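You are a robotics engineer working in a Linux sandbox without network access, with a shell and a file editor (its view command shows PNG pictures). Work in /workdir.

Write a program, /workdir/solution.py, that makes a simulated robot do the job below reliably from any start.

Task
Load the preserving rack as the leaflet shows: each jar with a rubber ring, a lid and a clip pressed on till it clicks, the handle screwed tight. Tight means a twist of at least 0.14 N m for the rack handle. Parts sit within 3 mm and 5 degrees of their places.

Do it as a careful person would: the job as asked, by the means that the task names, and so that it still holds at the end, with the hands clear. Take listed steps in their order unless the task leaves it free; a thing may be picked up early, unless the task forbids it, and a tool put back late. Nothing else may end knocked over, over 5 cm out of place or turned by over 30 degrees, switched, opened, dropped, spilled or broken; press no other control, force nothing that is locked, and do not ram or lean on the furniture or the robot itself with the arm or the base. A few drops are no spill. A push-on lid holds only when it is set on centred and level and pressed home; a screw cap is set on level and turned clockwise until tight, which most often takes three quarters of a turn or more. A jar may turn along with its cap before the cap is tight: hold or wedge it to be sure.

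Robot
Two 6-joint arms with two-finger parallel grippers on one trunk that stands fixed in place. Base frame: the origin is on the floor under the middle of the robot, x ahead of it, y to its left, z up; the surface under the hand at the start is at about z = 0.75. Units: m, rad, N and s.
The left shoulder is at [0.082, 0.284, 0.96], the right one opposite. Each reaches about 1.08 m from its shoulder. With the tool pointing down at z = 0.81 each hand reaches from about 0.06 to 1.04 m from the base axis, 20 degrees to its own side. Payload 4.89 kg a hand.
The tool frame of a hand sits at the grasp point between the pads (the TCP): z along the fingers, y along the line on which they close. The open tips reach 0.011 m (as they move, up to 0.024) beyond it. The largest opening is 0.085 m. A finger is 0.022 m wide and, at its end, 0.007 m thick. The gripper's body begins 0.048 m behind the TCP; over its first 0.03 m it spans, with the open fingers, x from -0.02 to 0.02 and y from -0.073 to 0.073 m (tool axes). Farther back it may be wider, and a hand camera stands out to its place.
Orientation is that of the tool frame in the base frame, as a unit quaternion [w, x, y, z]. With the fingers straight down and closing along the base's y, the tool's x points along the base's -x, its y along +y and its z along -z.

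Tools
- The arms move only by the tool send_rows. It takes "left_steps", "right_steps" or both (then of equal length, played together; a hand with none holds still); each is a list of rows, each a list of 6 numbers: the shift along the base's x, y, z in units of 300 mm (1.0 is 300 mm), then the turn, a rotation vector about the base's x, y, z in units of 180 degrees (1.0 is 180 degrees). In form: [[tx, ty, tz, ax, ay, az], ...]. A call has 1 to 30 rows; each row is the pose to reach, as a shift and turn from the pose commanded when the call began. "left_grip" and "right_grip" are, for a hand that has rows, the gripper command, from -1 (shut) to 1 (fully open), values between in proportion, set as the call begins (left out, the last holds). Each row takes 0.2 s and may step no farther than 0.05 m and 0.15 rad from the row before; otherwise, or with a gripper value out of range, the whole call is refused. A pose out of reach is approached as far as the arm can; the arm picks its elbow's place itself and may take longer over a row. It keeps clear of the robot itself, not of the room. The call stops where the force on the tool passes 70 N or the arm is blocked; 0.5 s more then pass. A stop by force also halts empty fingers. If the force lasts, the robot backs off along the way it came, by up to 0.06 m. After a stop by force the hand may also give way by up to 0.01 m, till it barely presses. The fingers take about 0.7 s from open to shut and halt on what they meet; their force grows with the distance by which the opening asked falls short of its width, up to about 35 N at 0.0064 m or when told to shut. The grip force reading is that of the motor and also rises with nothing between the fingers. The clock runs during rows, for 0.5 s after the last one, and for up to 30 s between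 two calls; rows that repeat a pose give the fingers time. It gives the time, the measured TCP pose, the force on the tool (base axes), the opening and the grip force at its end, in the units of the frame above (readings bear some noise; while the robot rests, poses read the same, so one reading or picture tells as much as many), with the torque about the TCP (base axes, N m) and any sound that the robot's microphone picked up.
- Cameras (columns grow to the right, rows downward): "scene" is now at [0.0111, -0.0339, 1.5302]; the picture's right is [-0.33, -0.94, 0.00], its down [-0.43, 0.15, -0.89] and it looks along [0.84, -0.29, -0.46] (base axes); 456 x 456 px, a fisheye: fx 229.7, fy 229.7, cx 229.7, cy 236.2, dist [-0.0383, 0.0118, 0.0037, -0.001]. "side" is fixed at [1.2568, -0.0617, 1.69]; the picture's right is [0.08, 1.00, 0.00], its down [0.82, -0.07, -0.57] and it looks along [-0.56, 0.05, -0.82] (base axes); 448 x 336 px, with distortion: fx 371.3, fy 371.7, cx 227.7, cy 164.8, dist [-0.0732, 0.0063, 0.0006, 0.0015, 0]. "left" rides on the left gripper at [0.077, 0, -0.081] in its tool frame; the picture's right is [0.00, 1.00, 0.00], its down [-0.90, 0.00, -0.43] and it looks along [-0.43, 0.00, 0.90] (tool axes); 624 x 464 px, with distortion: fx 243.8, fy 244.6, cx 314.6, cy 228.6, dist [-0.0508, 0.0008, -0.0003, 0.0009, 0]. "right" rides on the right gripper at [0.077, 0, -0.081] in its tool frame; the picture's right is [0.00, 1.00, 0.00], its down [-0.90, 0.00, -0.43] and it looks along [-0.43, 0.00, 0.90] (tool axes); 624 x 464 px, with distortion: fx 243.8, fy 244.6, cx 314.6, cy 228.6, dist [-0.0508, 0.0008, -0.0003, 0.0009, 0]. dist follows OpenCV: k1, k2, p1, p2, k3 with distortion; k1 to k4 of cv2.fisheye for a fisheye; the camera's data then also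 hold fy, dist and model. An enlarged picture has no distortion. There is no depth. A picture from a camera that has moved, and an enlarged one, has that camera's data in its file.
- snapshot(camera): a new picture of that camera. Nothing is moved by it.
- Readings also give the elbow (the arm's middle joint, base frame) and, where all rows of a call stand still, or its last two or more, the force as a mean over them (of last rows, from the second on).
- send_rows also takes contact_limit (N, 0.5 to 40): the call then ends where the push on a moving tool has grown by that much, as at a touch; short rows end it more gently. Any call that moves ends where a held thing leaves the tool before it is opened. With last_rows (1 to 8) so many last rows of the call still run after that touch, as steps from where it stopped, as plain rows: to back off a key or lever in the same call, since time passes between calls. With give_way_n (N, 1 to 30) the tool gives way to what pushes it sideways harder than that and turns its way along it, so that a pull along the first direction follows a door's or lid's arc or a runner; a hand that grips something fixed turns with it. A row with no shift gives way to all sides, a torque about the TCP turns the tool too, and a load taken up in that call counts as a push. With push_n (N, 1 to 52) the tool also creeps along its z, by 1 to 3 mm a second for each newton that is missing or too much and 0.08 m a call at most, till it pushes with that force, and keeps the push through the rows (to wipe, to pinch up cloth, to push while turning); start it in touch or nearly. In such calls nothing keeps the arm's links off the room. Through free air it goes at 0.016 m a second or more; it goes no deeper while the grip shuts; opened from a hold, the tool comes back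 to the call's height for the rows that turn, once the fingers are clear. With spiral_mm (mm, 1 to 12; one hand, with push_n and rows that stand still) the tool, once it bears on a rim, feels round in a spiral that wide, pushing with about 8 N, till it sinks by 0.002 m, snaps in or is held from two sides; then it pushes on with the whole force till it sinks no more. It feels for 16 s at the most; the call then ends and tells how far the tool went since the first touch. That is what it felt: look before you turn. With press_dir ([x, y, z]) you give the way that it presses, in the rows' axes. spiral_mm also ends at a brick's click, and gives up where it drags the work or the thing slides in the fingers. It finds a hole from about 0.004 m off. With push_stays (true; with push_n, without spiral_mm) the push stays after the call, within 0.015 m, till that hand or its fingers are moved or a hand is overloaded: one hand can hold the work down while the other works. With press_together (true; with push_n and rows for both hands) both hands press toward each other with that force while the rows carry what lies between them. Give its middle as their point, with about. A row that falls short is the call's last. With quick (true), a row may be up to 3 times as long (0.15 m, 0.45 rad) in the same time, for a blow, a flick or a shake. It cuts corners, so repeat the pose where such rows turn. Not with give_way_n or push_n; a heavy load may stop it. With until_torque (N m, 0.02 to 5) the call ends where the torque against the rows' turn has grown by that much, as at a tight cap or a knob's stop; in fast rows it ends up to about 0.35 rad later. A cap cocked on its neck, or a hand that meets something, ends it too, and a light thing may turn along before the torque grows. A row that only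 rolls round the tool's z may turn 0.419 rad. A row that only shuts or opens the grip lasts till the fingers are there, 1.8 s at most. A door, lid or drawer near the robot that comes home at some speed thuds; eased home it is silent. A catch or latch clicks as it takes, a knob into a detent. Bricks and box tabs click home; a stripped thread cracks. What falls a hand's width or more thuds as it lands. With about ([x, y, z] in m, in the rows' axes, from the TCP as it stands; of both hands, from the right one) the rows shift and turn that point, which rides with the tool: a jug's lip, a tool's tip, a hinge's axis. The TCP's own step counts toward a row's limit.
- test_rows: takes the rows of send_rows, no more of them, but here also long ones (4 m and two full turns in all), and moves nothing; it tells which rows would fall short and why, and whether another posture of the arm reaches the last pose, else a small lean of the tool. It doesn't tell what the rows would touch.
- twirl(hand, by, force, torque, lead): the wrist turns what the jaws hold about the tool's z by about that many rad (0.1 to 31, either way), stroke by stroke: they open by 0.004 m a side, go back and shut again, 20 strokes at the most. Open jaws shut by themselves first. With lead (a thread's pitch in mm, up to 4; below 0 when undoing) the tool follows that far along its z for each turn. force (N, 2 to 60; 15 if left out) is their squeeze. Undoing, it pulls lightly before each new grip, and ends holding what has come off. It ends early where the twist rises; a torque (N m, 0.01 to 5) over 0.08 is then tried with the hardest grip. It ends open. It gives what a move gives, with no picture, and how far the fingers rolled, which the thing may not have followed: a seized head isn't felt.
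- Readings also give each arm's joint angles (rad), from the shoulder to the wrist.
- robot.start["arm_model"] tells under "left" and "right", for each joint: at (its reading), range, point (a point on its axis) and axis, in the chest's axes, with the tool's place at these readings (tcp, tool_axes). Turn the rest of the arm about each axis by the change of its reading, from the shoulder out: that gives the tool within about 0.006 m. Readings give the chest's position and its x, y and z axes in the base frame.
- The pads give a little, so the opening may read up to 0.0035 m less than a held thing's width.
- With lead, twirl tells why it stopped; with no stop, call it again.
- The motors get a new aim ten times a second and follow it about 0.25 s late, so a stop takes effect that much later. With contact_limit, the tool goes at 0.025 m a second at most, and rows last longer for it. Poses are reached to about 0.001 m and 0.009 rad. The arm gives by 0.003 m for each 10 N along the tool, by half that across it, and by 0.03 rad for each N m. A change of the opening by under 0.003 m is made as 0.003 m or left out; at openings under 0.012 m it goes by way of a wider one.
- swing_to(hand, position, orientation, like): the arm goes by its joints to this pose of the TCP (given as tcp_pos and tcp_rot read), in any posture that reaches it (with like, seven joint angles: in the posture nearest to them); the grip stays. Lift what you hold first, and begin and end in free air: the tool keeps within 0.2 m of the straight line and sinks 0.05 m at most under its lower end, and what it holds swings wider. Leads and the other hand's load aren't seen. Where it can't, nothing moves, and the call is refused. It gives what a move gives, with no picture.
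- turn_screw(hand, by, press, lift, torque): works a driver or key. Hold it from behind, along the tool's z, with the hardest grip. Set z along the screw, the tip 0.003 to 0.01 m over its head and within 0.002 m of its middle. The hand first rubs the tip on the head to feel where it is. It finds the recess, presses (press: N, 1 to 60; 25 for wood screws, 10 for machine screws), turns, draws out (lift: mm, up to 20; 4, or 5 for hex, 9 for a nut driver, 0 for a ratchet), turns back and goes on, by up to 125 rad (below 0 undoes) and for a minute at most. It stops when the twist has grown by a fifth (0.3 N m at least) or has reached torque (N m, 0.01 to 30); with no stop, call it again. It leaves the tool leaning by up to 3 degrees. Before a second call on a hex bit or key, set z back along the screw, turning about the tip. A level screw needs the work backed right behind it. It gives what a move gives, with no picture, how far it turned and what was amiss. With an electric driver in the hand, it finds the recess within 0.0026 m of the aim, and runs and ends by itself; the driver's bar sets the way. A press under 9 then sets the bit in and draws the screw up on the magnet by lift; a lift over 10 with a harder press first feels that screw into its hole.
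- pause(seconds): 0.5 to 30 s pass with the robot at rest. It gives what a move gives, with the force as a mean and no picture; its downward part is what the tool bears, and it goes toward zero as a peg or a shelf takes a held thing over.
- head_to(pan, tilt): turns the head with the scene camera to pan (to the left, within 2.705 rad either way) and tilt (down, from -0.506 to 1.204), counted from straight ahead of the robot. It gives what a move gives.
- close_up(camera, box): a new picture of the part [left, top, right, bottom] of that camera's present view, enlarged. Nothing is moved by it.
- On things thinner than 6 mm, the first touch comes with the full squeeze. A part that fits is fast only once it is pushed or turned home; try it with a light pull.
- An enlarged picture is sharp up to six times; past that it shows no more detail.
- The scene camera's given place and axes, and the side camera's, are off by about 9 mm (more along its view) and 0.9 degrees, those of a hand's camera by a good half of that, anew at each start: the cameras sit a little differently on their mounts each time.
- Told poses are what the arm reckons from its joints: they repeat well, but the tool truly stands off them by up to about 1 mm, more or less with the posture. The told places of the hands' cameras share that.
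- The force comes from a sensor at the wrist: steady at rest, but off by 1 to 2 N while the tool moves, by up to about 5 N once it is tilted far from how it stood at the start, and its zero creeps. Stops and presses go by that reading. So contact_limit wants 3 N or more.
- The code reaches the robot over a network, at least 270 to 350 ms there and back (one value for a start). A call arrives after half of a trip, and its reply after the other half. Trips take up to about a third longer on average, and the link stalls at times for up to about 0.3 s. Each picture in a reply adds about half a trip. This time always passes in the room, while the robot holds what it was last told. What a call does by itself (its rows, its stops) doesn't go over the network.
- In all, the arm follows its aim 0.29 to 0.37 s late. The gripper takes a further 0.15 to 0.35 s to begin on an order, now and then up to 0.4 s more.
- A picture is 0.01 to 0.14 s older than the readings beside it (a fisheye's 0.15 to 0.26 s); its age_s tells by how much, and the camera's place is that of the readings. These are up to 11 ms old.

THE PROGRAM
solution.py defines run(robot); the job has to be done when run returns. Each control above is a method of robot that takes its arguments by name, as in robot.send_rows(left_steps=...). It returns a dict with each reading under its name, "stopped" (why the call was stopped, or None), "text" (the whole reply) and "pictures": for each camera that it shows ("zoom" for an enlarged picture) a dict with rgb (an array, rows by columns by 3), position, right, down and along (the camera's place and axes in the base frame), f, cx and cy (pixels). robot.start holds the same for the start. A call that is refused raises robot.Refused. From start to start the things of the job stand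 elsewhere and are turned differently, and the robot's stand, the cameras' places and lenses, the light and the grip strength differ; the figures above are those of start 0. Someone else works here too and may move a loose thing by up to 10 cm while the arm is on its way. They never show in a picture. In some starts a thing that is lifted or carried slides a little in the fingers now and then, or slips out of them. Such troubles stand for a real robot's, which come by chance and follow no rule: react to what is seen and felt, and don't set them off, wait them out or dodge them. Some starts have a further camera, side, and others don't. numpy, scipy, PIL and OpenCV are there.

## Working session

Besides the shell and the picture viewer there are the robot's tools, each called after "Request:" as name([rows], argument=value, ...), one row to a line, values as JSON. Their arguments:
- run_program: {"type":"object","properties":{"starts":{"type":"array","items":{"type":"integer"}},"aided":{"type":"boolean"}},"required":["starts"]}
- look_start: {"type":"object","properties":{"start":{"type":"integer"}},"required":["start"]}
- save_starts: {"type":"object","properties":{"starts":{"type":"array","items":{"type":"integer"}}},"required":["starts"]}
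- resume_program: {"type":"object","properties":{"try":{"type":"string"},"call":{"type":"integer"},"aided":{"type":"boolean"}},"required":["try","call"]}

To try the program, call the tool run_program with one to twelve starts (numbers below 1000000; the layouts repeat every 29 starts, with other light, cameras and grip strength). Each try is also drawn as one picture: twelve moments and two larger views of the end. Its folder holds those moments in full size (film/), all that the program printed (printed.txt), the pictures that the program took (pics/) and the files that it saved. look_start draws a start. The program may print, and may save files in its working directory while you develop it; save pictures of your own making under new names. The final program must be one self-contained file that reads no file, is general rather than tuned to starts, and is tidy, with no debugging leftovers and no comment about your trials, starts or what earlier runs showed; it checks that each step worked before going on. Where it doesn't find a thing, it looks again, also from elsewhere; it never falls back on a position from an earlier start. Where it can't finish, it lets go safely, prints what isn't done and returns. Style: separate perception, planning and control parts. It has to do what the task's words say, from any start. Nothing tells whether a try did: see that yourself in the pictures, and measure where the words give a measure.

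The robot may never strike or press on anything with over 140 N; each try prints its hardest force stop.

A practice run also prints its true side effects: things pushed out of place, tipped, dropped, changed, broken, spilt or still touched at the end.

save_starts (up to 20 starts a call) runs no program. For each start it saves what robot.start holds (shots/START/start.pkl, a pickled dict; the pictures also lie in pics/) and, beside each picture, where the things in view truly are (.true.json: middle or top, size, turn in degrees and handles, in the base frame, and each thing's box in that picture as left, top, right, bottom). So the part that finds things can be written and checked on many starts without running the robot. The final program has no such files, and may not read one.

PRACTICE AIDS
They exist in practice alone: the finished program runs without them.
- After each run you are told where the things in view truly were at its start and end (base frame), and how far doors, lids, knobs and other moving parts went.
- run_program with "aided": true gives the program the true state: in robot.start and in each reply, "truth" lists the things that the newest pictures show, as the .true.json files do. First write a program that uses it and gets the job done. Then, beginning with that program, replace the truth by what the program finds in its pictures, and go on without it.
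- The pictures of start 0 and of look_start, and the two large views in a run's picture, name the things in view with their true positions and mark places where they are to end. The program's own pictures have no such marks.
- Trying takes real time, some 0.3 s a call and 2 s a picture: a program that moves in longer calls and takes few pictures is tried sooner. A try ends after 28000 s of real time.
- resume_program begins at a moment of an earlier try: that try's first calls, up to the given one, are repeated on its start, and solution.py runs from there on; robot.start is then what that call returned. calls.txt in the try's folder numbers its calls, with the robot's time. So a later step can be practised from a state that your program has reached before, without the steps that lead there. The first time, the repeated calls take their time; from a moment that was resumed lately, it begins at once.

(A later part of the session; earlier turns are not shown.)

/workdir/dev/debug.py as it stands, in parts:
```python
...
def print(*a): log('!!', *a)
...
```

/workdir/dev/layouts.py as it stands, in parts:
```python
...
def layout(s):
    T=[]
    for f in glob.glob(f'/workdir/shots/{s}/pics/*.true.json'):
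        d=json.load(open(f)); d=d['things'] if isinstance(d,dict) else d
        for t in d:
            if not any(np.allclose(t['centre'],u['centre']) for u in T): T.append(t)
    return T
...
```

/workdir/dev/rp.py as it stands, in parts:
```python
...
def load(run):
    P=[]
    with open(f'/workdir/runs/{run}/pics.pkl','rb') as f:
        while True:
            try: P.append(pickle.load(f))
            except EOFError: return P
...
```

```bash
cd /workdir/dev; cat src/40_kinematics.py src/42_grips.py src/44_planner.py
```

```text
# ======================================================================================
# Planning
# ======================================================================================
LEAST_BEND = 0.2        # of the elbow
MOST_SPIN = 2.9         # of the last joint


class Setback(Exception):
    """A step did not go as planned; it may be tried again."""


class Kinematics:
    """One arm. Its angles are heading, shoulder, elbow, wrist dip, wrist swing and spin."""

    UPPER, FORE, WRIST, TOOL, OFFSET = 0.425, 0.3922, 0.0997, 0.2420, 0.1333

    def __init__(self, shoulder):
        self.base = np.asarray(shoulder, float)
        self.offset = -np.sign(self.base[1]) * self.OFFSET

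    @staticmethod
    def _plane(heading):
        c, s, zero = np.cos(heading), np.sin(heading), 0 * heading
        return np.stack([c, s, zero], -1), np.stack([-s, c, zero], -1)

    def angles(self, poses):
        """The angles for one tool pose or many; the elbow's is NaN out of reach."""
        x, z = poses[..., :3, 0], poses[..., :3, 2]
        wrist = poses[..., :3, 3] - self.TOOL * z - self.base
        with np.errstate(invalid="ignore"):
            heading = (np.arctan2(wrist[..., 1], wrist[..., 0])
                       - np.arcsin(self.offset / norm(wrist[..., :2])))
            out, side = self._plane(heading)
            link = unit(np.cross(z, side))
            end = wrist - self.WRIST * link
            reach, height = dot(end, out), end[..., 2]
            elbow = np.arccos((reach ** 2 + height ** 2 - self.UPPER ** 2 - self.FORE ** 2)
                              / (2 * self.UPPER * self.FORE))
        shoulder = np.arctan2(reach, height) - np.arctan2(
            self.FORE * np.sin(elbow), self.UPPER + self.FORE * np.cos(elbow))
        dip = np.arctan2(-link[..., 2], dot(link, out))
        swing = np.arcsin(np.clip(dot(z, side), -1, 1))
        spin = np.arctan2(dot(np.cross(x, link), z), -dot(link, x))
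        return np.stack([heading, shoulder, elbow, dip, swing, spin], -1)

    def chain(self, angles):
        """The tool pose for these angles, and where the elbow and the wrist joints are."""
        heading, shoulder, elbow, dip, swing, spin = np.moveaxis(angles, -1, 0)[..., None]
        out, side = self._plane(heading[..., 0])
        knee = self.base + self.UPPER * (np.sin(shoulder) * out + np.cos(shoulder) * Z)
        end = knee + self.FORE * (np.sin(shoulder + elbow) * out + np.cos(shoulder + elbow) * Z)
        link = np.cos(dip) * out - np.sin(dip) * Z
        wrist = end + self.offset * side + self.WRIST * link
        z = np.cos(swing) * np.cross(side, link) + np.sin(swing) * side
        x = -np.cos(spin) * link + np.sin(spin) * np.cross(link, z)
        poses = np.zeros(angles.shape[:-1] + (4, 4))
        poses[..., :3, :] = np.stack([x, np.cross(z, x), z, wrist + self.TOOL * z], -1)
        poses[..., 3, 3] = 1
        return poses, np.stack([knee, end, end + self.offset * side, wrist], -2)

    def within_reach(self, pose, lever=0.0):
        """The pose, leant toward the shoulder as far as it takes to reach it.

        It leans about the point that lies `lever` beyond the TCP."""
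        if self.angles(pose)[2] >= LEAST_BEND:
            return pose
        pivot = pose @ frame(lever * Z)
        leans = np.arange(0, 45, 0.2)[:, None] * DEG * unit(np.cross(pivot[:3, 3] - self.base, Z))
        poses = np.tile(pivot, (len(leans), 1, 1))
        poses[:, :3, :3] = Rotation.from_rotvec(leans).as_matrix() @ pivot[:3, :3]
        poses = poses @ frame(-lever * Z)
        reached = self.angles(poses)[:, 2] >= LEAST_BEND
        if not reached.any():
            raise Setback("the place is out of reach")
        return poses[reached.argmax()]


@dataclass(eq=False)
class Grip:
    """A way to hold a thing."""
    pose: np.ndarray                # of the tool, in the thing's axes
    width: float                    # between the pads
    opening: float                  # of the fingers as they come and go
    firm: bool                      # fit to put the thing in its place with
    cost: float


def grips(spot, closing, toward, depth, width, pitches, play=6, firm=False, cost=0.0):
    """Grips on one spot of a thing, in its axes and in mm, with the camera on either side.

    The fingers point `toward` the spot, tipped by each pitch about the closing line,
    and the leading corner of the pads goes `depth` past it. They open by `play` a side."""
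    result = []
    for pitch, side in itertools.product(np.multiply(pitches, DEG), (1, -1)):
        z = turned(closing * pitch)[:3, :3] @ toward
        bite = (depth - 11 * abs(np.sin(pitch))) / np.cos(pitch) * MM
        tcp = np.multiply(spot, MM) + z * (bite - fingertip(width * MM))
        result.append(Grip(pointing(tcp, z, side * np.cross(closing, z)), width * MM,
                           (width + 2 * play) * MM, firm, cost))
    return result


def clip_grips():
    """From above by the loop; for a lying clip also by the legs, or across loop and bridge."""
    result = grips((0, 0, 13.8), X, -Z, 5.4, 22, (0, 8, 14, 20, 26), firm=True)
    for pitch, height in ((-45, 11.5), (-30, 18.2), (-15, 20), (0, 20), (20, 23)):
        result += grips((0, 0, height), X, Y, 5.5, 22, [pitch], play=5)
    for pitch, height in ((-45, -7), (-30, -5), (0, -3), (25, -2)):
        result += grips((0, 0, height), X, Y, 5.5, 60.2, [pitch], play=5.5, cost=0.3)
    return result + grips((0, 0, 13), Z, Y, 5.5, 14.8, (0, 20, -20, 35, -35), play=4, cost=0.3)


GRIPS = {
    JAR: (grips((0, 0, 18), X, -Z, 14, 54, (0, 8, 16, 24), play=7, firm=True)
          + grips((0, 0, 5), X, -Z, 16, 54, (45, 60), play=8)
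          + grips((0, 0, 0), X, Y, 12, 54, (0, 20, -20), play=8)),
    RING: grips((23.2, 0, 0), X, -Z, 1.5, 6.8, [0], play=4.1, firm=True),
    LID: grips((0, 0, 0), X, -Z, 4, 54, (0, 7, 14, 21), firm=True),
    CLIP: clip_grips(),
    HANDLE: grips((0, 0, 0), X, -Z, 10, 28, [0], play=7, firm=True)}

# How far a thing, or the fingers round it, must travel straight; and how high it waits above.
ENTRY = {JAR: 30 * MM, RING: 3 * MM, LID: 10 * MM, CLIP: 20 * MM, HANDLE: 8 * MM}
HOVER = {JAR: 35 * MM, RING: 30 * MM, LID: 35 * MM, CLIP: 42 * MM, HANDLE: 22 * MM}
# How far above its seat a part is when it first bears: the fingers round a ring meet the neck,
# and the handle stops where its thread begins.
BEARING = {RING: 9 * MM, HANDLE: 5.5 * MM}
# The leans, in degrees, with which a part may be brought to a seat that is hard to reach.
LEANS = {RING: (2, 4, 6, 8, 10), HANDLE: (1, 2, 3)}
STANDOFF = 0.08


def spins(kind):
    """The turns about its own axis that leave a thing the same."""
    return np.array([turned(Z * turn * DEG) for turn in range(0, 360, 15 if kind.round else 180)])


@functools.cache
def hand_points(width, opening):
    """Points on the hand, in tool axes, with the fingers both at this width and this opening."""
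    points = [WRIST_AND_CAMERA.surface(16 * MM)]
    for fingers in (gripper_solids(width), gripper_solids(opening)):
        fine, coarse = fingers.surface(3.5 * MM), fingers.surface(10 * MM)
        points += [fine[fine[:, 2] > fine[:, 2].max() - 13 * MM], coarse]
    return np.concatenate(points)


@dataclass(eq=False)
class Goal:
    """Where a thing may be put: in a place of the rack, or aside to be taken anew."""
    poses: np.ndarray
    costs: np.ndarray
    place: Place = None


@dataclass(eq=False)
class Move:
    """Taking a thing with one arm and putting it somewhere."""
    arm: "Arm"
    thing: Thing
    grip: Grip
    tool: np.ndarray                # the pose in which it is taken
    goal: Goal
    cost: float


class Planner:
    """Chooses arms, grips and routes that are within reach and clear of everything."""

    STAND_ASIDE, LAY_ASIDE = 4, 11  # what it costs to put a thing aside first

    def __init__(self, scene, arms):
        self.scene, self.arms = scene, arms
        self.whim = 0.0             # grows with setbacks, so that other ways get their turn
        self.random = np.random.default_rng(0)

    def surroundings(self, without):
        bench = self.scene.bench
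        return self.scene.solids(without) + bench.backdrop + bench.stands

    def goal_at(self, place):
        kind = place.kind
        seat = shifted(self.scene.seat(place), BEARING.get(kind, 0) * Z)
        foot = frame(kind.points[:, 2].min() * Z)
        poses, costs = [seat], [0]
        for lean, arm in itertools.product(LEANS.get(kind, ()), self.arms):
            axis = unit(np.cross(seat[:3, 3] - arm.kinematics.base, Z))
            poses.append(nudged(seat @ foot, 0 * Z, axis * lean * DEG) @ inverse(foot))
            costs.append(0.5 * lean)
        turns = spins(kind)
        return Goal((np.array(poses)[:, None] @ turns).reshape(-1, 4, 4), np.repeat(costs, len(turns)), place)

    def goal_aside(self, thing, lying):
        """Upright or lying, on open level ground that both arms reach with ease."""
        bench = self.scene.bench
        spots = grid(np.arange(0.5, 0.8, 0.02), np.arange(-0.24, 0.25, 0.02), [0])
        inside = bench.inside_board(spots)
        spots[:, 2] = np.where(inside > 0, bench.board_top, bench.table_top)
        room = np.min([self.surroundings([thing]).distance(spots + height * Z, 0.12) / share
                       for height, share in ((0.01, 1), (0.07, 1.3))], axis=0)
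        merit = np.minimum(room, np.abs(inside) * 1.6) - 0.15 * norm(spots[:, :2] - (0.6, 0))
        merit += self.whim * 0.005 * self.random.random(len(spots))
        postures = [turned(X * turn * DEG) for turn in ((90, -90) if lying else (0,))]
        poses = (spins(JAR)[:, None] @ postures).reshape(-1, 4, 4)
        rise = -carry(poses[0], thing.kind.points)[:, 2].min()
        cost = self.LAY_ASIDE if lying else self.STAND_ASIDE
        return Goal(shifted(poses, spots[merit.argmax()] + rise * Z), np.full(len(poses), cost))

    def goals(self, thing, place):
        yield self.goal_at(place)
        if thing.kind is not HANDLE:
            yield self.goal_aside(thing, lying=False)
        if thing.kind in (JAR, CLIP) and thing.tilt > 45 * DEG:
            yield self.goal_aside(thing, lying=True)

    def best_tool(self, arm, grip, tools, costs, entries, obstacles, ground, bound=np.inf):
        """The cheapest of these tool poses that is feasible and costs less than the bound.

        `entries` are the shifts from which the hand comes in straight. Returns cost and pose."""
        angles = arm.kinematics.angles(np.stack([tools, shifted(tools, entries)]))
        bend, spin = angles[..., 2].min(0), angles[0, :, 5]
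        tilt = angle(tools[:, :3, 2], -Z)
        sight = angle(tools[:, :3, :3] @ CAMERA_MOUNT[:3, 2], -Z)
        turn = np.arccos(np.clip((np.sum(tools[:, :3, :3] * arm.pose[:3, :3], (1, 2)) - 1) / 2, -1, 1))
        costs = (costs + (tilt / (30 * DEG)) ** 2 + (np.maximum(sight - 30 * DEG, 0) / (20 * DEG)) ** 2
                 + 2 * np.maximum(0.55 - bend, 0) + np.maximum(np.abs(spin) - 2.2, 0)
                 + 0.1 * np.abs(spin - arm.angles[5]) + 0.3 * np.minimum(turn / (12 * DEG), 1)
                 + self.whim * self.random.random(len(tools)))
        feasible = (bend >= LEAST_BEND) & (np.abs(spin) < MOST_SPIN) & (tilt < 65 * DEG)
        points, best = hand_points(grip.width, grip.opening), None
        for index in np.flatnonzero(feasible)[np.argsort(costs[feasible])]:
            if costs[index] >= bound:
                break
            hand = carry(tools[index], points)
            if ground.distance(hand, 5 * MM).min() < 0.7 * MM:
                continue
            room = obstacles.distance(hand, 10 * MM).min()
            cost = costs[index] + 5 * (1 - room / (10 * MM)) ** 2
            if room > 0.7 * MM and cost < bound:
                bound, best = cost, (cost, tools[index])
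        return best

    def taking(self, arm, thing, grip, bound):
        """The best pose in which to take a thing with this grip; shallower where need be."""
        kind, bench = thing.kind, self.scene.bench
        pose = thing.pose
        if kind.round:
            pose = pointing(thing.position, pose[:3, 2], np.cross(Z, pose[:3, 2])
                            if thing.tilt > 5 * DEG else bench.origin[:3, 0])
        tools = pose @ spins(kind) @ grip.pose
        costs = np.full(len(tools), grip.cost)
        ground, obstacles = bench.ground, self.surroundings([thing])
        if kind is RING:
            ground, obstacles = Solids(), self.scene.solids([thing]) + bench.backdrop
            costs += 2 * np.abs(np.sin(2 * angle(tools[:, :3, 1], bench.origin[:3, 0])))
        else:
            backs = np.array([0, 1.5, 3, 4.5])
            tools = np.concatenate([tools @ frame(-back * MM * Z) for back in backs])
            costs = (costs + 0.15 * backs[:, None] ** 2).ravel()
        entries = -ENTRY[kind] * tools[:, :3, 2]
        return self.best_tool(arm, grip, tools, costs, entries, obstacles, ground, bound)

    def putting(self, arm, thing, grip, goal, bound=np.inf):
        """The best pose in which to let go of a thing that is held with this grip."""
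        if goal.place and not grip.firm:
            return None
        below = [under.thing for under in goal.place.below] if goal.place else []
        ground = Solids() if thing.kind is RING else self.scene.bench.ground
        return self.best_tool(arm, grip, goal.poses @ grip.pose, goal.costs, ENTRY[thing.kind] * Z,
                              self.surroundings([thing, *below]), ground, bound)

    def next_move(self, things, place):
        """The best first move toward bringing one of these things to the place."""
        best, bound = None, np.inf
        for thing in things:
            for goal, arm, grip in itertools.product(self.goals(thing, place), self.arms, GRIPS[thing.kind]):
                extra = norm(thing.position - arm.pose[:3, 3]) - thing.score
                if goal.costs.min() + extra >= bound or goal.place and not grip.firm:
                    continue
                take = self.taking(arm, thing, grip, bound - extra - goal.costs.min())
                put = take and self.putting(arm, thing, grip, goal, bound - extra - take[0])
                if put:
                    bound = extra + take[0] + put[0]
                    best = Move(arm, thing, grip, take[1], goal, bound)
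        if best is None:
            raise Setback(f"no {place.kind.name} is in sight and within reach")
        return best

    @staticmethod
    def line(arm, pose, direction, distances):
        """Poses along a straight line; where it leaves the arm's reach, the hand leans."""
        held = arm.held_points()
        lever = held[:, 2].max() if len(held) else 0.0
        return [arm.kinematics.within_reach(shifted(pose, direction * distance), lever)
                for distance in distances]

    def route(self, arm, target):
        """Up, across by the joints as low as is safe, and down to the target."""
        held = arm.held_points()
        points = np.r_[gripper_solids(arm.opening).surface(12 * MM), WRIST_AND_CAMERA.surface(20 * MM), held[::3]]
        ends = arm.pose, target
        obstacles = Solids()
        if self.scene.bench:
            far = norm(target[:2, 3] - arm.pose[:2, 3]) > 0.08
            obstacles = self.surroundings([arm.thing]) + self.scene.bench.ground.at(frame(0.08 * far * Z))
        for level in min(end[2, 3] for end in ends) + np.arange(0, 0.3, 0.015):
            up, down = (self.line(arm, end, Z, np.linspace(0, max(level - end[2, 3], 0), 12)) for end in ends)
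            across = arm.kinematics.chain(np.linspace(*arm.kinematics.angles(np.array([up[-1], down[-1]])), 60))[0]
            if all(obstacles.distance(carry(pose, points), 0.02).min() > 0.014 for pose in across[::3]):
                return [*up, *across, *down[::-1]]
        raise Setback("there is no clear way")
```

```bash
cd /workdir/dev; cat src/50_arm.py src/60_job.py
```

```text
# ======================================================================================
# Control
# ======================================================================================
WIDEST = 0.085
GIVE = 0.3 * MM         # how far the arm gives for each newton along the tool


class Arm:
    """One arm with its gripper, as of its last reply, and what it holds."""

    def __init__(self, robot, side):
        self.robot, self.side, self.reply = robot, side, robot.start
        shoulder = np.add(robot.start["arm_model"][side]["point"][0], robot.start["chest position"])
        self.kinematics = Kinematics(shoulder)
        self.camera = Camera(robot, self)
        self.thing, self.grip = None, None

    @property
    def pose(self):
        quaternion = np.roll(self.reply[f"{self.side}_tcp_rot"], -1)
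        return frame(self.reply[f"{self.side}_tcp_pos"], Rotation.from_quat(quaternion).as_rotvec())

    @property
    def angles(self):
        return self.kinematics.angles(self.pose)

    @property
    def opening(self):
        return float(self.reply[f"{self.side}_gripper_width"])

    @property
    def force(self):
        return np.array(self.reply[f"{self.side}_wrist_force"], float)

    def held_points(self):
        """Points on the thing in the hand, in tool axes."""
        if self.thing is None:
            return np.zeros((0, 3))
        return carry(inverse(self.grip.pose), self.thing.kind.points)

    def holds(self, width):
        return abs(self.opening - width) < min(0.4 * width, 6 * MM)

    def is_near(self, pose, distance, turn):
        shift, rotation = difference(self.pose, pose)
        return norm(shift) < distance and norm(rotation) < turn

    def send(self, poses, opening=None, **options):
        """One call with a row for each pose; returns why it was stopped, if it was."""
        here = self.pose
        rows = [np.r_[shift / 0.3, turn / np.pi].tolist()
                for shift, turn in (difference(here, pose) for pose in poses)]
        if opening is not None:
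            options[f"{self.side}_grip"] = float(np.clip(2 * opening / WIDEST - 1, -1, 1))
        self.reply = self.robot.send_rows(**{f"{self.side}_steps": rows}, **options)
        if self.thing:
            self.thing.pose = self.pose @ inverse(self.grip.pose)
        return self.reply["stopped"]

    def follow(self, path, pace=1.0, opening=None):
        """Goes along a path through free air and comes to rest at its end."""
        path = [self.pose, *path]
        steps = [max(norm(shift) / 0.04, norm(turn) / 0.115) / pace
                 for shift, turn in map(difference, path, path[1:])]
        marks = np.r_[0, np.cumsum(steps)]
        shares = np.interp(np.linspace(0, marks[-1], int(marks[-1]) + 2)[1:], marks, np.arange(len(path)))
        poses = [between(path[int(share)], path[int(np.ceil(share))], share % 1) for share in shares]
        while poses:
            count = len(list(itertools.takewhile(lambda pose: self.is_near(pose, np.inf, 2.0), poses[:28])))
            rows, poses = poses[:count], poses[count:]
            if self.send(rows + rows[-1:], opening) or not self.is_near(rows[-1], 8 * MM, 4 * DEG):
                raise Setback(f"the {self.side} arm was stopped on its way")

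    def feel_along(self, poses, limit):
        """Goes through these poses till it touches something; tells whether it did."""
        before = self.force
        stopped = self.send(poses, contact_limit=limit)
        push = norm(self.force - before)
        return bool(stopped) or push > limit, push

    def set_opening(self, opening):
        for _ in range(3):
            self.send([self.pose], opening)
            if opening == 0 or abs(self.opening - opening) < 3 * MM:
                return
        raise Setback(f"the {self.side} fingers don't open")

    def take_hold(self, thing, grip):
        """Shuts the fingers on a thing; tells whether it is between them."""
        self.set_opening(0)
        self.send([self.pose] * 2)
        if self.holds(grip.width):
            self.thing = thing
            self.grip = replace(grip, pose=inverse(thing.pose) @ self.pose)
        return self.thing is not None

    def let_go(self, opening):
        self.thing, self.grip = None, None
        self.set_opening(opening)

    def press_till_click(self):
        """Presses down harder and harder; tells whether a click was heard."""
        for force in (14, 22, 30, 40, 50):
            self.send([self.pose] * 7, push_n=force, press_dir=[0, 0, -1])
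            if "snap" in self.reply["text"] or "click" in self.reply["text"]:
                return True
        return False

    def screw_till_tight(self, torque):
        """Turns what is between the fingers; returns how far it went till tight, or None."""
        self.thing, self.grip, rolled = None, None, 0.0
        for _ in range(4):
            self.reply = self.robot.twirl(hand=self.side, by=12.0, force=30, torque=torque, lead=1.25)
            rolled += float(self.reply.get("fingers rolled", 12.0))
            if "torque asked for" in self.reply["text"]:
                return rolled
        return None


# ======================================================================================
# The task
# ======================================================================================
PARKING = {"left": pointing((0.42, 0.5, 0.98), -Z, -X), "right": pointing((0.42, -0.6, 0.98), -Z, -X)}
# For each look over the bench: the arm, where its camera is, which way it faces, and its zone of y.
LOOKOUTS = (("right", (0.72, -0.02, 1.23), -Y, (-0.29, 0.08)),
            ("right", (0.72, -0.34, 1.23), -Y, (-1.0, -0.25)),
            ("left", (0.72, 0.11, 1.23), Y, (0.04, 1.0)))
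SIDESTEPS = (0, 0, 0), (-0.09, 0.02, 0), (0.05, -0.02, -0.03)
TIGHT = 0.2             # N m, with a margin over what is asked
MOST_SETBACKS = 7       # for one part
MOST_MOVES = 14


class Job:
    def __init__(self, robot):
        self.arms = {side: Arm(robot, side) for side in PARKING}
        self.scene = Scene()
        self.planner = Planner(self.scene, list(self.arms.values()))
        self.surveys, self.in_doubt = 0, True

    def do(self):
        for arm in self.arms.values():
            self.calibrate(arm)
        for place in self.scene.places:
            if all(under.thing for under in place.below):
                self.fill(place)

    def fill(self, place):
        """Brings a part to its place, by way of a spot aside if need be, and tries again."""
        setbacks = 0
        for _ in range(MOST_MOVES):
            try:
                if self.in_doubt:
                    self.survey()
                move = self.aim(place)
                self.take(move)
                self.put(move.arm, move.goal)
            except Setback as setback:
                print(f"{place.name}: {setback}")
                setbacks += 1
                self.planner.whim = 0.5 * (setbacks - 1)
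                self.recover()
            if place.thing or setbacks == MOST_SETBACKS:
                break
        self.planner.whim = 0.0

    # ---- getting about

    def bring(self, arm, pose, opening=None):
        """Takes one hand to a pose, with the other one out of the way."""
        for other in self.arms.values():
            if other is not arm and not other.is_near(PARKING[other.side], 0.02, np.pi):
                other.follow(self.planner.route(other, PARKING[other.side]))
        if arm.is_near(pose, 0.012, 12 * DEG):
            arm.follow([pose], 0.5, opening)
        else:
            arm.follow(self.planner.route(arm, pose), 0.8 if arm.thing else 1.0, opening)

    def feel_way(self, arm, tool, away, length, beyond, limit):
        """Comes in along a line till it touches or is a little beyond the pose, and eases off.

        Returns how far short of the pose it is, and whether it touched."""
        distances = np.r_[np.arange(length, 9 * MM, -6 * MM)[1:], np.linspace(7 * MM, -beyond, 7)]
        touched, push = arm.feel_along(self.planner.line(arm, tool, away, distances), limit)
        short = (arm.pose[:3, 3] - tool[:3, 3]) @ away
        return short, touched, push

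    def back_away(self, arm, away, length):
        arm.follow(self.planner.line(arm, arm.pose, away, np.linspace(0, length, 9)[1:]), 0.35)

    # ---- looking

    def calibrate(self, arm):
        for turn in (0, 40, -40, 80):
            arm.follow(self.planner.route(arm, nudged(PARKING[arm.side], 0 * Z, Z * turn * DEG)),
                       opening=WIDEST)
            if arm.camera.calibrate():
                return

    def survey(self):
        """Finds all loose things afresh, each time from a little elsewhere."""
        sidestep = np.array(SIDESTEPS[self.surveys % len(SIDESTEPS)])
        self.surveys += 1
        stale = self.scene.loose()
        for side, eye, facing, zone in LOOKOUTS:
            arm, tool = self.arms[side], pointing(eye + sidestep, -Z, -facing)
            self.bring(arm, arm.kinematics.within_reach(tool @ frame(-CAMERA_MOUNT[:3, 3])), WIDEST)
            self.scene.things = [thing for thing in self.scene.things if thing not in stale]
            arm.camera.survey(self.scene, zone)
        if self.scene.rack is None:
            raise Setback("the rack is not in sight")
        self.in_doubt = False

    def aim(self, place):
        """Chooses a thing, goes to look at it closely and settles how to take it."""
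        things = sorted(self.scene.loose(place.kind), key=lambda thing: -thing.score)
        move = self.planner.next_move(things[:self.scene.wanted(place.kind)], place)
        for _ in range(3):
            self.bring(move.arm, self.standoff(move), max(move.grip.opening, 0.07))
            if not move.arm.camera.find_again(move.thing, self.scene):
                raise Setback(f"the {place.kind.name} is no longer where it was")
            move = self.planner.next_move([move.thing], place)
            if move.arm.is_near(self.standoff(move), 0.02, 25 * DEG):
                break
        return move

    def standoff(self, move):
        return self.planner.line(move.arm, move.tool, -move.tool[:3, 2], [STANDOFF])[0]

    # ---- handling

    def take(self, move):
        arm, thing, away = move.arm, move.thing, -move.tool[:3, 2]
        self.bring(arm, self.standoff(move), move.grip.opening)
        arm.set_opening(move.grip.opening)
        by_touch = thing.kind is RING
        short, touched, push = self.feel_way(arm, move.tool, away, STANDOFF, 3 * MM * by_touch, 4)
        if short > 4 * MM:
            self.back_away(arm, away, STANDOFF - short)
            raise Setback(f"the fingers met something on the way to the {thing.kind.name}")
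        if touched and not by_touch:
            arm.send([shifted(arm.pose, away * (push * GIVE + 0.7 * MM))])
        if not arm.take_hold(thing, move.grip):
            arm.let_go(max(move.grip.opening, arm.opening + 8 * MM))
            self.back_away(arm, away, STANDOFF)
            raise Setback(f"the fingers did not get hold of the {thing.kind.name}")
        self.back_away(arm, Z, 0.035)

    def line_up(self, arm, goal):
        """Carries the held thing over its goal, measures both, and returns the pose to go to."""
        for looks in range(4):
            found = self.planner.putting(arm, arm.thing, arm.grip, goal)
            if found is None:
                raise Setback(f"the {arm.thing.kind.name} can't be put there as it is held")
            hover = self.planner.line(arm, found[1], Z, [HOVER[arm.thing.kind]])[0]
            settled = looks == 3 or looks and arm.is_near(hover, 5 * MM, 5 * DEG)
            self.bring(arm, hover)
            if not arm.holds(arm.grip.width):
                raise Setback(f"the {arm.thing.kind.name} slipped out of the fingers")
            if settled:
                return found[1]
            if arm.camera.find_held(arm.thing):
                arm.grip = replace(arm.grip, pose=inverse(arm.thing.pose) @ arm.pose)
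            if goal.place and arm.camera.find_landmark(goal.place, self.scene):
                goal = self.planner.goal_at(goal.place)

    def lower(self, arm, goal):
        """Sets the held thing down on its goal, lightly."""
        kind = arm.thing.kind
        clipping = kind is CLIP and goal.place is not None
        for _ in range(3):
            tool = self.line_up(arm, goal)
            short, touched, push = self.feel_way(arm, tool, Z, HOVER[kind], 3 * MM, 4)
            if short < (14 * MM if clipping else 3 * MM):
                arm.send([shifted(arm.pose, Z * max(push - 1, 0) * GIVE)])
                return
            self.back_away(arm, Z, HOVER[kind] - short)
        raise Setback(f"the {kind.name} does not go down")

    def put(self, arm, goal):
        thing, opening, place = arm.thing, arm.grip.opening, goal.place
        self.lower(arm, goal)
        if place and place.kind is CLIP and not arm.press_till_click():
            self.back_away(arm, Z, HOVER[CLIP])
            raise Setback("the clip did not click")
        if place and place.kind is HANDLE:
            self.tighten(arm)
        arm.let_go(opening)
        self.back_away(arm, -arm.pose[:3, 2], STANDOFF)
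        if place:
            self.check(arm, thing, place)

    def tighten(self, arm):
        if arm.screw_till_tight(TIGHT) is None:
            self.back_away(arm, -arm.pose[:3, 2], STANDOFF)
            raise Setback("the handle does not get tight")

    def check(self, arm, thing, place):
        """Looks at a part that was put in its place, and counts it in only if it sits well."""
        arm.set_opening(WIDEST)
        found = arm.camera.find_seated(place, self.scene)
        if found is None:
            raise Setback("it is not to be seen in its place")
        thing.pose, thing.score = found.pose, found.score
        if norm(found.position - self.scene.seat(place)[:3, 3]) < 2.8 * MM and found.tilt < 4.5 * DEG:
            place.thing = thing
        else:
            print(f"{place.name}: it does not sit well")

    # ---- when things go wrong

    def recover(self):
        """Puts aside what is still in a hand, and has the bench looked over again."""
        self.in_doubt = True
        for arm in self.arms.values():
            if arm.thing and arm.holds(arm.grip.width):
                try:
                    self.put(arm, self.planner.goal_aside(arm.thing, arm.thing.tilt > 45 * DEG))
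                except Setback as setback:
                    print(f"putting aside: {setback}")
            if arm.thing:
                arm.let_go(arm.grip.opening)

    def finish(self):
        self.recover()
        for arm in self.arms.values():
            arm.follow(self.planner.route(arm, PARKING[arm.side]))
        missing = [place.name for place in self.scene.places if not place.thing]
        print("Not done: " + ", ".join(missing) if missing else "The rack is loaded.")


def run(robot):
    job = Job(robot)
    job.do()
    job.finish()
```

```bash
cd /workdir/dev; cat debug.py x_survey.py env.py rp.py sv.py /tmp/r1.py; ls ../shots | tr '\n' ' '
```

```text
# ---------------------------------------------------------------- development logging
import pickle, time, traceback, builtins
np.set_printoptions(suppress=True, precision=1, linewidth=200)
D = dict(pic=0, truth=[], looks=[], t=0, job=None)
def log(*a):
    with open('log.txt', 'a') as f: builtins.print(f"{D['t']:6.1f}", *a, file=f)
def print(*a): log('!!', *a)
def pz(T):
    return f"({T[0,3]*1e3:.1f},{T[1,3]*1e3:.1f},{T[2,3]*1e3:.1f}) t{angle(T[:3,2],Z)/DEG:.0f}"
def tz(T):
    return f"({T[0,3]*1e3:.1f},{T[1,3]*1e3:.1f},{T[2,3]*1e3:.1f}) t{angle(T[:3,2],-Z)/DEG:.0f} y{np.arctan2(T[1,0],T[0,0])/DEG:.0f}"
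NAMES = dict(jar='plum jar', ring='rubber ring', lid='glass lid', clip='spring clip')
def err(kind, T):
    c = [t for t in D['truth'] if t['name'] == NAMES.get(kind.name)]
    if not c: return ''
    t = min(c, key=lambda t: norm(t['centre'] - T[:3, 3]))
    return f"err{(T[:3,3]-t['centre'])*1e3} tt{t['tilt']}"
class Spy:
    def __init__(s, r): s.r = r; s.start = r.start; s.Refused = r.Refused; s.n = 0
    def __getattr__(s, name):
        def call(**k):
            r = getattr(s.r, name)(**k); s.n += 1; D['t'] = r.get('time', D['t']); D['n'] = s.n
            if r.get('pictures'):
                D['pic'] += 1; T = r.get('truth') or []; D['truth'] = T['things'] if isinstance(T, dict) else T
            odd = [x[:110] for x in r['text'].split('\n') if x.startswith(('heard', 'stopped', 'fingers'))]
            h = 'left' if 'left_steps' in k or k.get('hand') == 'left' else 'right'
            if name != 'close_up' and (odd or 'push_n' in k):
                log('    #', s.n, name, k.get('push_n', ''), np.array(r[h+'_tcp_pos'])*1e3, 'F', r[h+'_wrist_force'], 'w', r[h+'_gripper_width'], *odd)
            return r
        return call
def wrap(cls, name, after, before=None):
    f = getattr(cls, name)
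    def g(self, *a, **k):
        b = before(self, *a) if before else None
        t0 = time.process_time(); r = f(self, *a, **k); D['cpu'] = time.process_time() - t0
        after(self, r, b, *a); return r
    setattr(cls, name, g)
_enlarge = Camera.enlarge
def enlarge(self, limits):
    p = _enlarge(self, limits); q = dict(p); q['jpg'] = cv2.imencode('.jpg', q.pop('rgb'), [cv2.IMWRITE_JPEG_QUALITY, 96, cv2.IMWRITE_JPEG_SAMPLING_FACTOR, cv2.IMWRITE_JPEG_SAMPLING_FACTOR_444])[1]
    sc = D['job'].scene; st = lambda t: t and (t.kind.name, t.pose.copy(), t.score)
    q.update(i=D['pic'], hand=self.arm.side, mount=self.mount, white=self.white, opening=self.arm.opening, tcp=self.arm.pose, limits=list(limits), truth=D['truth'], tag=D.get('tag'),
             things=[st(t) for t in sc.things], rack=st(sc.rack), sides=sc.bench and sc.bench.sides.copy(), stands=sc.bench and (sc.bench.stands.poses, sc.bench.stands.halves, sc.bench.stands.round),
             placed=[sc.things.index(p.thing) if p.thing else None for p in sc.places], subject=D.get('subject'))
    with open('pics.pkl', 'ab') as f: pickle.dump(q, f)
    return p
Camera.enlarge = enlarge
def tag(name):
    def b(self, x=None, *a):
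        sc = D['job'].scene; D['tag'] = name
        D['subject'] = sc.things.index(x) if isinstance(x, Thing) and x in sc.things else sc.places.index(x) if isinstance(x, Place) else a[0] if name == 'survey' else None
        return x.pose.copy() if isinstance(x, Thing) else sc.landmark(x).pose.copy() if isinstance(x, Place) else len(sc.things)
    return b
mv = lambda a, b: f"d{difference(a,b)[0]*1e3} r{norm(difference(a,b)[1])/DEG:.1f}"
wrap(Camera, 'calibrate', lambda s, r, b: log('calib', s.arm.side, r, mv(CAMERA_MOUNT, s.mount)), tag('calib'))
wrap(Camera, 'survey', lambda s, r, b, sc, z: log(f"survey p{D['pic']} cpu{D['cpu']:.0f}", sc.bench and sc.bench.sides.ravel()*1e3, *[f"\n          {t.kind.name} {pz(t.pose)} s{t.score:.2f}" for t in sc.things[b:]]), tag('survey'))
wrap(Camera, 'find_again', lambda s, r, b, t, sc: log(f"  again p{D['pic']}", r, t.kind.name, pz(t.pose), f's{t.score:.2f}', mv(b, t.pose), err(t.kind, t.pose)), tag('again'))
wrap(Camera, 'find_held', lambda s, r, b, t: log(f"  held p{D['pic']}", r, f's{t.score:.2f}', mv(b, t.pose), err(t.kind, t.pose)), tag('held'))
wrap(Camera, 'find_landmark', lambda s, r, b, p, sc: log(f"  mark p{D['pic']}", r, mv(b, sc.landmark(p).pose), err(sc.landmark(p).kind, sc.landmark(p).pose)), tag('mark'))
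wrap(Camera, 'find_seated', lambda s, r, b, p, sc: log(f"  seated p{D['pic']}", r and (f's{r.score:.2f} d{(r.position-sc.seat(p)[:3,3])*1e3} t{r.tilt/DEG:.1f} '+err(r.kind, r.pose))), tag('seated'))
wrap(Job, 'aim', lambda s, m, b, p: log(f"MOVE {p.name} #{D['n']}", m.arm.side, 'grip', GRIPS[p.kind].index(m.grip), tz(m.tool), 'to', 'place' if m.goal.place else 'aside'+pz(m.goal.poses[0]), f'c{m.cost:.1f}'))
wrap(Job, 'feel_way', lambda s, r, b, arm, tool, *a: log(f'  feel {tz(tool)} short {r[0]*1e3:.1f}', r[1], f'{r[2]:.1f}N', 'off', (arm.pose[:2,3]-tool[:2,3])*1e3))
wrap(Arm, 'take_hold', lambda s, r, b, t, g: log('  hold', r, f'{s.opening*1e3:.1f}'))
def run(robot):
    job = D['job'] = Job(Spy(robot))
    try:
        DEV(job)
    except Exception:
        log(traceback.format_exc()); builtins.print(traceback.format_exc()[-300:])
    builtins.print('missing', [p.name for p in job.scene.places if not p.thing], 'cpu', round(time.process_time()))
def DEV(job):
    job.do(); job.finish()
def DEV(job):
    for arm in job.arms.values(): job.calibrate(arm)
    job.survey()
import sys,glob,pickle,time; sys.path.insert(0,'/workdir/dev')
for f in sorted(glob.glob('/workdir/dev/src/*.py')): exec(compile(open(f).read(),f,'exec'))
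from view import loadpics,sheet
from layouts import layout
np.set_printoptions(suppress=True,precision=2,linewidth=170)
def views_of(run,verbose=False):
    P=loadpics(run); M={}
    for h in('left','right'):
        M[h],sc=calibrate([View(p) for p in P if p['hand']==h and p['tag']=='fing'][:3])
        if verbose: d,w=difference(CAMERA_MOUNT,M[h]); print(run,h,d*1e3,w/DEG,round(sc,2))
    out=[]
    for p in P:
        if 'dist' not in p and p['tag']!='fing': v=View(p,M[p['hand']],cover=gripper_solids(.085).grown(.002)); v.p=p; out.append(v)
    return out,M
def draw(v,things,text='',crop=None):
    im=v.p['rgb'].copy()
    for t in things:
        for u in v.project(carry(t.pose,outline(t.kind,t.pose,v)[:,:3])): cv2.circle(im,tuple(np.rint(u*16).astype(int).tolist()),14,(0,255,0) if t.kind is not LID else (255,0,255),-1,cv2.LINE_AA,4)
    cv2.putText(im,text,(4,20),0,.7,(0,0,255),2); return im
"replay of stored pictures"
exec(open('/workdir/dev/env.py').read())
from sv import judge
KINDS={k.name:k for k in(JAR,RING,LID,CLIP,HANDLE,RACK)}
def load(run):
    P=[]
    with open(f'/workdir/runs/{run}/pics.pkl','rb') as f:
        while True:
            try: P.append(pickle.load(f))
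            except EOFError: return P
def mkview(p):
    p=dict(p,rgb=cv2.imdecode(p['jpg'],1)); v=View(p,p['mount'],gripper_solids(p['opening']+MM)); v.p=p; return v
class FakeArm: pass
class FakeCam(Camera):
    def __init__(s,ps):
        s.ps=ps; s.arm=FakeArm(); s.arm.pose=ps[0]['tcp']; s.arm.opening=ps[0]['opening']; s.mount=ps[0]['mount']; s.white=ps[0]['white']; s.views=[mkview(p) for p in ps]; s.n=0
    def view(s,l): return s.views[0]
    def look(s,point,radius):
        s.n+=1; V=s.views[1:] or s.views
        return min(V,key=lambda v:np.abs((v.project(point)-v.size/2)/v.size).max())
def scene_of(p):
    sc=Scene(); mk=lambda t:Thing(KINDS[t[0]],t[1].copy(),t[2]); sc.rack=mk(p['rack']); sc.things=[mk(t) for t in p['things']]
    sc.bench=Bench(sc.rack.pose); sc.bench.sides=p['sides']; sc.bench.stands=Solids(*p['stands'])
    for pl,i in zip(sc.places,p['placed']): pl.thing=None if i is None else sc.things[i]
    return sc
def stations(P):
    G=[]
    for p in P:
        if p['tag']=='survey':
            if tuple(p['limits'])==Camera.OVERVIEW_BOX: G.append([])
            G[-1].append(p)
    return G
def resurvey(run):
    sc=Scene(); cams=[]
    for g in stations(load(run))[:3]:
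        c=FakeCam(g); c.survey(sc,g[0]['subject']); cams.append(c)
    print('looks',[c.n for c in cams],'sides',sc.bench.sides.ravel()*1e3)
    judge(int(run.split('start')[1]),[(t.kind.name,t.position*1e3,t.tilt/DEG,t.score) for t in sc.things]); return sc,cams
def hintsheet(c,kind):
    v=c.views[0]; im=(v.p['rgb']*.5+hint(kind,v,c.white)[...,None]*127).astype(np.uint8); return im
"first survey of each run against the layout"
import sys,re,glob,numpy as np
from layouts import layout
N=dict(jar='plum jar',ring='rubber ring',lid='glass lid',clip='spring clip')
def judge(s,found):
    T=[t for t in layout(s%29)]; r0=np.array(min(t['centre'] for t in T if 'rubber' in t['name'])); T.append(dict(name='handle',centre=r0+[0,.17,.112],tilt=0)); o={}; bad=[]; used=set()
    for k,p,tilt,sc in found:
        c=[(np.linalg.norm(np.array(t['centre'])*1e3-p),i) for i,t in enumerate(T) if t['name']==N.get(k,k)]; d,i=min(c)
        if d<12: used.add(i); o.setdefault(k,[]).append(f"{sc:.2f}"+(f"(d{d:.0f},t{tilt:.0f}/{T[i]['tilt']})" if d>3.5 or abs(abs(90-tilt)-abs(90-T[i]['tilt']))>6 else ''))
        else: bad.append(f"FALSE {k}{np.round(p).astype(int).tolist()} t{tilt:.0f} s{sc:.2f} d{d:.0f}")
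    bad+=[f"MISS {t['name']}{t['centre']} t{t['tilt']}" for i,t in enumerate(T) if i not in used]
    print(s,' | '.join(k+' '+' '.join(v) for k,v in o.items()),*['\n     '+b for b in bad])
if __name__=='__main__':
  for r in sorted(glob.glob(f'/workdir/runs/{sys.argv[1]}_start*')):
    txt=open(r+'/log.txt').read().split('MOVE')[0]
    judge(int(r.split('start')[1]),[(m[0],np.array(list(map(float,m[1:4]))),float(m[4]),float(m[5])) for m in re.findall(r'^ +(\w+) \((\S+),(\S+),(\S+)\) t(\d+) s(\S+)',txt,re.M)])
    if len(sys.argv)>2: print(*[l for l in txt.split('\n') if 'survey' in l or 'calib' in l],sep='\n')
exec(open('/workdir/dev/rp.py').read())
ims=[]
for r in sys.argv[1:]:
    t0=time.time(); sc,cams=resurvey(r); print('cpu',round(time.time()-t0))
    for c in cams: ims.append(draw(c.views[0],[t for t in sc.things]))
    for c in cams: ims.append(hintsheet(c,CLIP))
sheet(ims[:12],'a.png',3,1)
0 1 10 11 12 13 14 15 16 17 18 19 2 20 21 22 23 24 25 26 27 28 3 4 5 6 7 8 9 
```

```bash
cd /workdir/dev; cat layouts.py; python3 - <<'E'
from layouts import layout
for s in (3,5):
    print(s)
    for t in layout(s): print(t)
E
python3 - <<'E'
import pickle
p=pickle.load(open('/workdir/shots/3/start.pkl','rb')); print(p.keys()); print(p['text'][:1500])
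E
```

```text
import json,glob,pickle,numpy as np
def layout(s):
    T=[]
    for f in glob.glob(f'/workdir/shots/{s}/pics/*.true.json'):
        d=json.load(open(f)); d=d['things'] if isinstance(d,dict) else d
        for t in d:
            if not any(np.allclose(t['centre'],u['centre']) for u in T): T.append(t)
    return T
if __name__=='__main__':
  for s in range(29):
    T=layout(s)
    r0=min([t['centre'] for t in T if 'rubber' in t['name']])
    o=f"{s} r0 {r0[0]*100:.1f},{r0[1]*100:.0f}"
    for k in('jar','lid','clip'):
        o+=' |'+k[0].upper()+' '+' '.join(f"{t['centre'][0]*100:.0f},{t['centre'][1]*100:.0f}"+(f"(t{t['tilt']:.0f},y{t['yaw']:.0f})" if (k=='clip' and abs(t['tilt']-90)>3) or (k!='clip' and t['tilt']>3) else '') for t in sorted(T,key=lambda t:t['centre']) if k in t['name'])
    print(o)
3
{'name': 'plum jar', 'centre': [0.579, 0.038, 0.792], 'size': [0.054, 0.053, 0.084], 'yaw': -101.0, 'tilt': 0, 'foot_top_z': [0.75, 0.834], 'box': [257, 199, 265, 212]}
{'name': 'rubber ring', 'centre': [0.675, -0.25, 0.77], 'size': [0.054, 0.054, 0.003], 'yaw': -90.0, 'tilt': 0, 'foot_top_z': [0.769, 0.772], 'box': [245, 115, 264, 130]}
{'name': 'glass lid', 'centre': [0.636, -0.354, 0.768], 'size': [0.054, 0.054, 0.013], 'yaw': 156.0, 'tilt': 0, 'foot_top_z': [0.762, 0.775], 'box': [268, 94, 287, 110]}
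{'name': 'plum jar', 'centre': [0.755, 0.085, 0.804], 'size': [0.054, 0.053, 0.084], 'yaw': -90.0, 'tilt': 0, 'foot_top_z': [0.762, 0.846], 'box': [166, 190, 191, 223]}
{'name': 'rubber ring', 'centre': [0.755, -0.25, 0.77], 'size': [0.054, 0.054, 0.003], 'yaw': -90.0, 'tilt': 0, 'foot_top_z': [0.769, 0.772], 'box': [218, 108, 237, 123]}
{'name': 'glass lid', 'centre': [0.75, -0.365, 0.768], 'size': [0.054, 0.054, 0.013], 'yaw': 82.0, 'tilt': 0, 'foot_top_z': [0.762, 0.775], 'box': [234, 82, 252, 96]}
{'name': 'plum jar', 'centre': [0.835, 0.085, 0.804], 'size': [0.054, 0.053, 0.084], 'yaw': -90.0, 'tilt': 0, 'foot_top_z': [0.762, 0.846], 'box': [136, 180, 163, 213]}
{'name': 'rubber ring', 'centre': [0.835, -0.25, 0.77], 'size': [0.054, 0.054, 0.003], 'yaw': -90.0, 'tilt': 0, 'foot_top_z': [0.769, 0.772], 'box': [193, 101, 211, 115]}
{'name': 'glass lid', 'centre': [0.868, -0.351, 0.768], 'size': [0.054, 0.054, 0.013], 'yaw': -4.0, 'tilt': 0, 'foot_top_z': [0.762, 0.775], 'box': [196, 75, 214, 90]}
{'name': 'plum jar', 'centre': [0.932, 0.13, 0.804], 'size': [0.054, 0.053, 0.084], 'yaw': -56.0, 'tilt': 0, 'foot_top_z': [0.762, 0.846], 'box': [92, 183, 121, 216]}
{'name': 'rubber ring', 'centre': [0.915, -0.25, 0.77], 'size': [0.054, 0.054, 0.003], 'yaw': -90.0, 'tilt': 0, 'foot_top_z': [0.769, 0.772], 'box': [169, 95, 187, 108]}
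{'name': 'glass lid', 'centre': [0.953, -0.425, 0.764], 'size': [0.054, 0.054, 0.013], 'yaw': -115.0, 'tilt': 17, 'foot_top_z': [0.747, 0.781], 'box': [181, 55, 198, 67]}
{'name': 'spring clip', 'centre': [0.663, -0.14, 0.769], 'size': [0.064, 0.014, 0.041], 'yaw': -152.0, 'tilt': 90, 'foot_top_z': [0.762, 0.776], 'box': [235, 146, 257, 162]}
{'name': 'spring clip', 'centre': [0.827, 0.234, 0.769], 'size': [0.064, 0.014, 0.041], 'yaw': -67.0, 'tilt': 90, 'foot_top_z': [0.762, 0.776], 'box': [117, 242, 137, 271]}
{'name': 'spring clip', 'centre': [0.737, 0.209, 0.769], 'size': [0.064, 0.014, 0.041], 'yaw': -169.0, 'tilt': 90, 'foot_top_z': [0.762, 0.776], 'box': [153, 249, 182, 269]}
{'name': 'spring clip', 'centre': [0.948, 0.242, 0.769], 'size': [0.064, 0.014, 0.041], 'yaw': -177.0, 'tilt': 90, 'foot_top_z': [0.762, 0.776], 'box': [68, 229, 99, 252]}
5
{'name': 'plum jar', 'centre': [0.648, -0.002, 0.792], 'size': [0.054, 0.053, 0.084], 'yaw': -21.0, 'tilt': 0, 'foot_top_z': [0.75, 0.834], 'box': [184, 137, 201, 162]}
{'name': 'rubber ring', 'centre': [0.725, -0.2, 0.77], 'size': [0.054, 0.054, 0.003], 'yaw': -90.0, 'tilt': 0, 'foot_top_z': [0.769, 0.772], 'box': [167, 192, 184, 206]}
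{'name': 'glass lid', 'centre': [0.636, -0.169, 0.756], 'size': [0.054, 0.054, 0.013], 'yaw': 122.0, 'tilt': 0, 'foot_top_z': [0.75, 0.763], 'box': [153, 177, 170, 192]}
{'name': 'plum jar', 'centre': [0.805, 0.135, 0.804], 'size': [0.054, 0.053, 0.084], 'yaw': -90.0, 'tilt': 0, 'foot_top_z': [0.762, 0.846], 'box': [241, 128, 257, 153]}
{'name': 'rubber ring', 'centre': [0.805, -0.2, 0.77], 'size': [0.054, 0.054, 0.003], 'yaw': -90.0, 'tilt': 0, 'foot_top_z': [0.769, 0.772], 'box': [187, 203, 205, 217]}
{'name': 'glass lid', 'centre': [0.942, -0.374, 0.767], 'size': [0.054, 0.054, 0.013], 'yaw': 151.0, 'tilt': 25, 'foot_top_z': [0.746, 0.789], 'box': [188, 269, 209, 291]}
{'name': 'plum jar', 'centre': [0.885, 0.135, 0.804], 'size': [0.054, 0.053, 0.084], 'yaw': -90.0, 'tilt': 0, 'foot_top_z': [0.762, 0.846], 'box': [260, 136, 277, 162]}
{'name': 'rubber ring', 'centre': [0.885, -0.2, 0.77], 'size': [0.054, 0.054, 0.003], 'yaw': -90.0, 'tilt': 0, 'foot_top_z': [0.769, 0.772], 'box': [208, 214, 226, 230]}
{'name': 'glass lid', 'centre': [0.794, -0.384, 0.764], 'size': [0.054, 0.054, 0.013], 'yaw': -142.0, 'tilt': 18, 'foot_top_z': [0.746, 0.782], 'box': [144, 245, 164, 266]}
{'name': 'plum jar', 'centre': [0.978, 0.164, 0.804], 'size': [0.054, 0.053, 0.084], 'yaw': 79.0, 'tilt': 0, 'foot_top_z': [0.762, 0.846], 'box': [287, 142, 305, 167]}
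{'name': 'rubber ring', 'centre': [0.965, -0.2, 0.77], 'size': [0.054, 0.054, 0.003], 'yaw': -90.0, 'tilt': 0, 'foot_top_z': [0.769, 0.772], 'box': [230, 226, 249, 243]}
{'name': 'glass lid', 'centre': [0.841, -0.277, 0.768], 'size': [0.054, 0.054, 0.013], 'yaw': -113.0, 'tilt': 0, 'foot_top_z': [0.762, 0.775], 'box': [181, 225, 199, 244]}
{'name': 'spring clip', 'centre': [0.748, 0.301, 0.769], 'size': [0.064, 0.014, 0.041], 'yaw': 104.0, 'tilt': 90, 'foot_top_z': [0.762, 0.776], 'box': [249, 113, 262, 126]}
{'name': 'spring clip', 'centre': [0.805, 0.215, 0.782], 'size': [0.064, 0.014, 0.041], 'yaw': 0.0, 'tilt': 0, 'foot_top_z': [0.762, 0.803], 'box': [252, 127, 267, 140]}
{'name': 'spring clip', 'centre': [0.846, 0.279, 0.769], 'size': [0.064, 0.014, 0.041], 'yaw': -111.0, 'tilt': 90, 'foot_top_z': [0.762, 0.776], 'box': [268, 126, 285, 137]}
{'name': 'spring clip', 'centre': [0.938, 0.29, 0.769], 'size': [0.064, 0.014, 0.041], 'yaw': -113.0, 'tilt': 90, 'foot_top_z': [0.762, 0.776], 'box': [290, 132, 307, 143]}
dict_keys(['stopped', 'text', 'time', 'left_tcp_pos', 'left_tcp_rot', 'left_wrist_force', 'left_wrist_torque', 'left_gripper_width', 'left_grip_force', 'left_joint angles', 'left_elbow', 'right_tcp_pos', 'right_tcp_rot', 'right_wrist_force', 'right_wrist_torque', 'right_gripper_width', 'right_grip_force', 'right_joint angles', 'right_elbow', 'chest position', 'chest axes', 'head pan, tilt', 'pictures', 'arm_model'])
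time: 0.0
left_tcp_pos: [0.5361, 0.3308, 1.069]
left_tcp_rot: [0.001, 0.0, 1.0, 0.0]
left_wrist_force: [0.0, 0.0, 0.0]
left_wrist_torque: [0.0, 0.0, 0.0]
left_gripper_width: 0.0851
left_grip_force: 0.1
left_joint angles: [-0.096, -0.047, 0.0, 1.806, 1.761, 1.571, -0.094]
left_elbow: [0.0409, 0.4108, 1.385]
right_tcp_pos: [0.5279, -0.1886, 1.0506]
right_tcp_rot: [0.0, 0.001, 1.0, 0.0]
right_wrist_force: [0.0, 0.0, 0.0]
right_wrist_torque: [0.0, 0.0, 0.0]
right_gripper_width: 0.0851
right_grip_force: 0.0
right_joint angles: [0.201, 0.056, 0.0, 1.752, 1.808, 1.571, 0.201]
right_elbow: [0.082, -0.4081, 1.384]
chest position: [-0.0, 0.0, 0.9602]
chest axes: [[1.0, -0.0002, 0.0], [0.0002, 1.0, 0.0], [0.0, 0.0, 1.0]]
head pan, tilt: [-0.426, 0.986]
```

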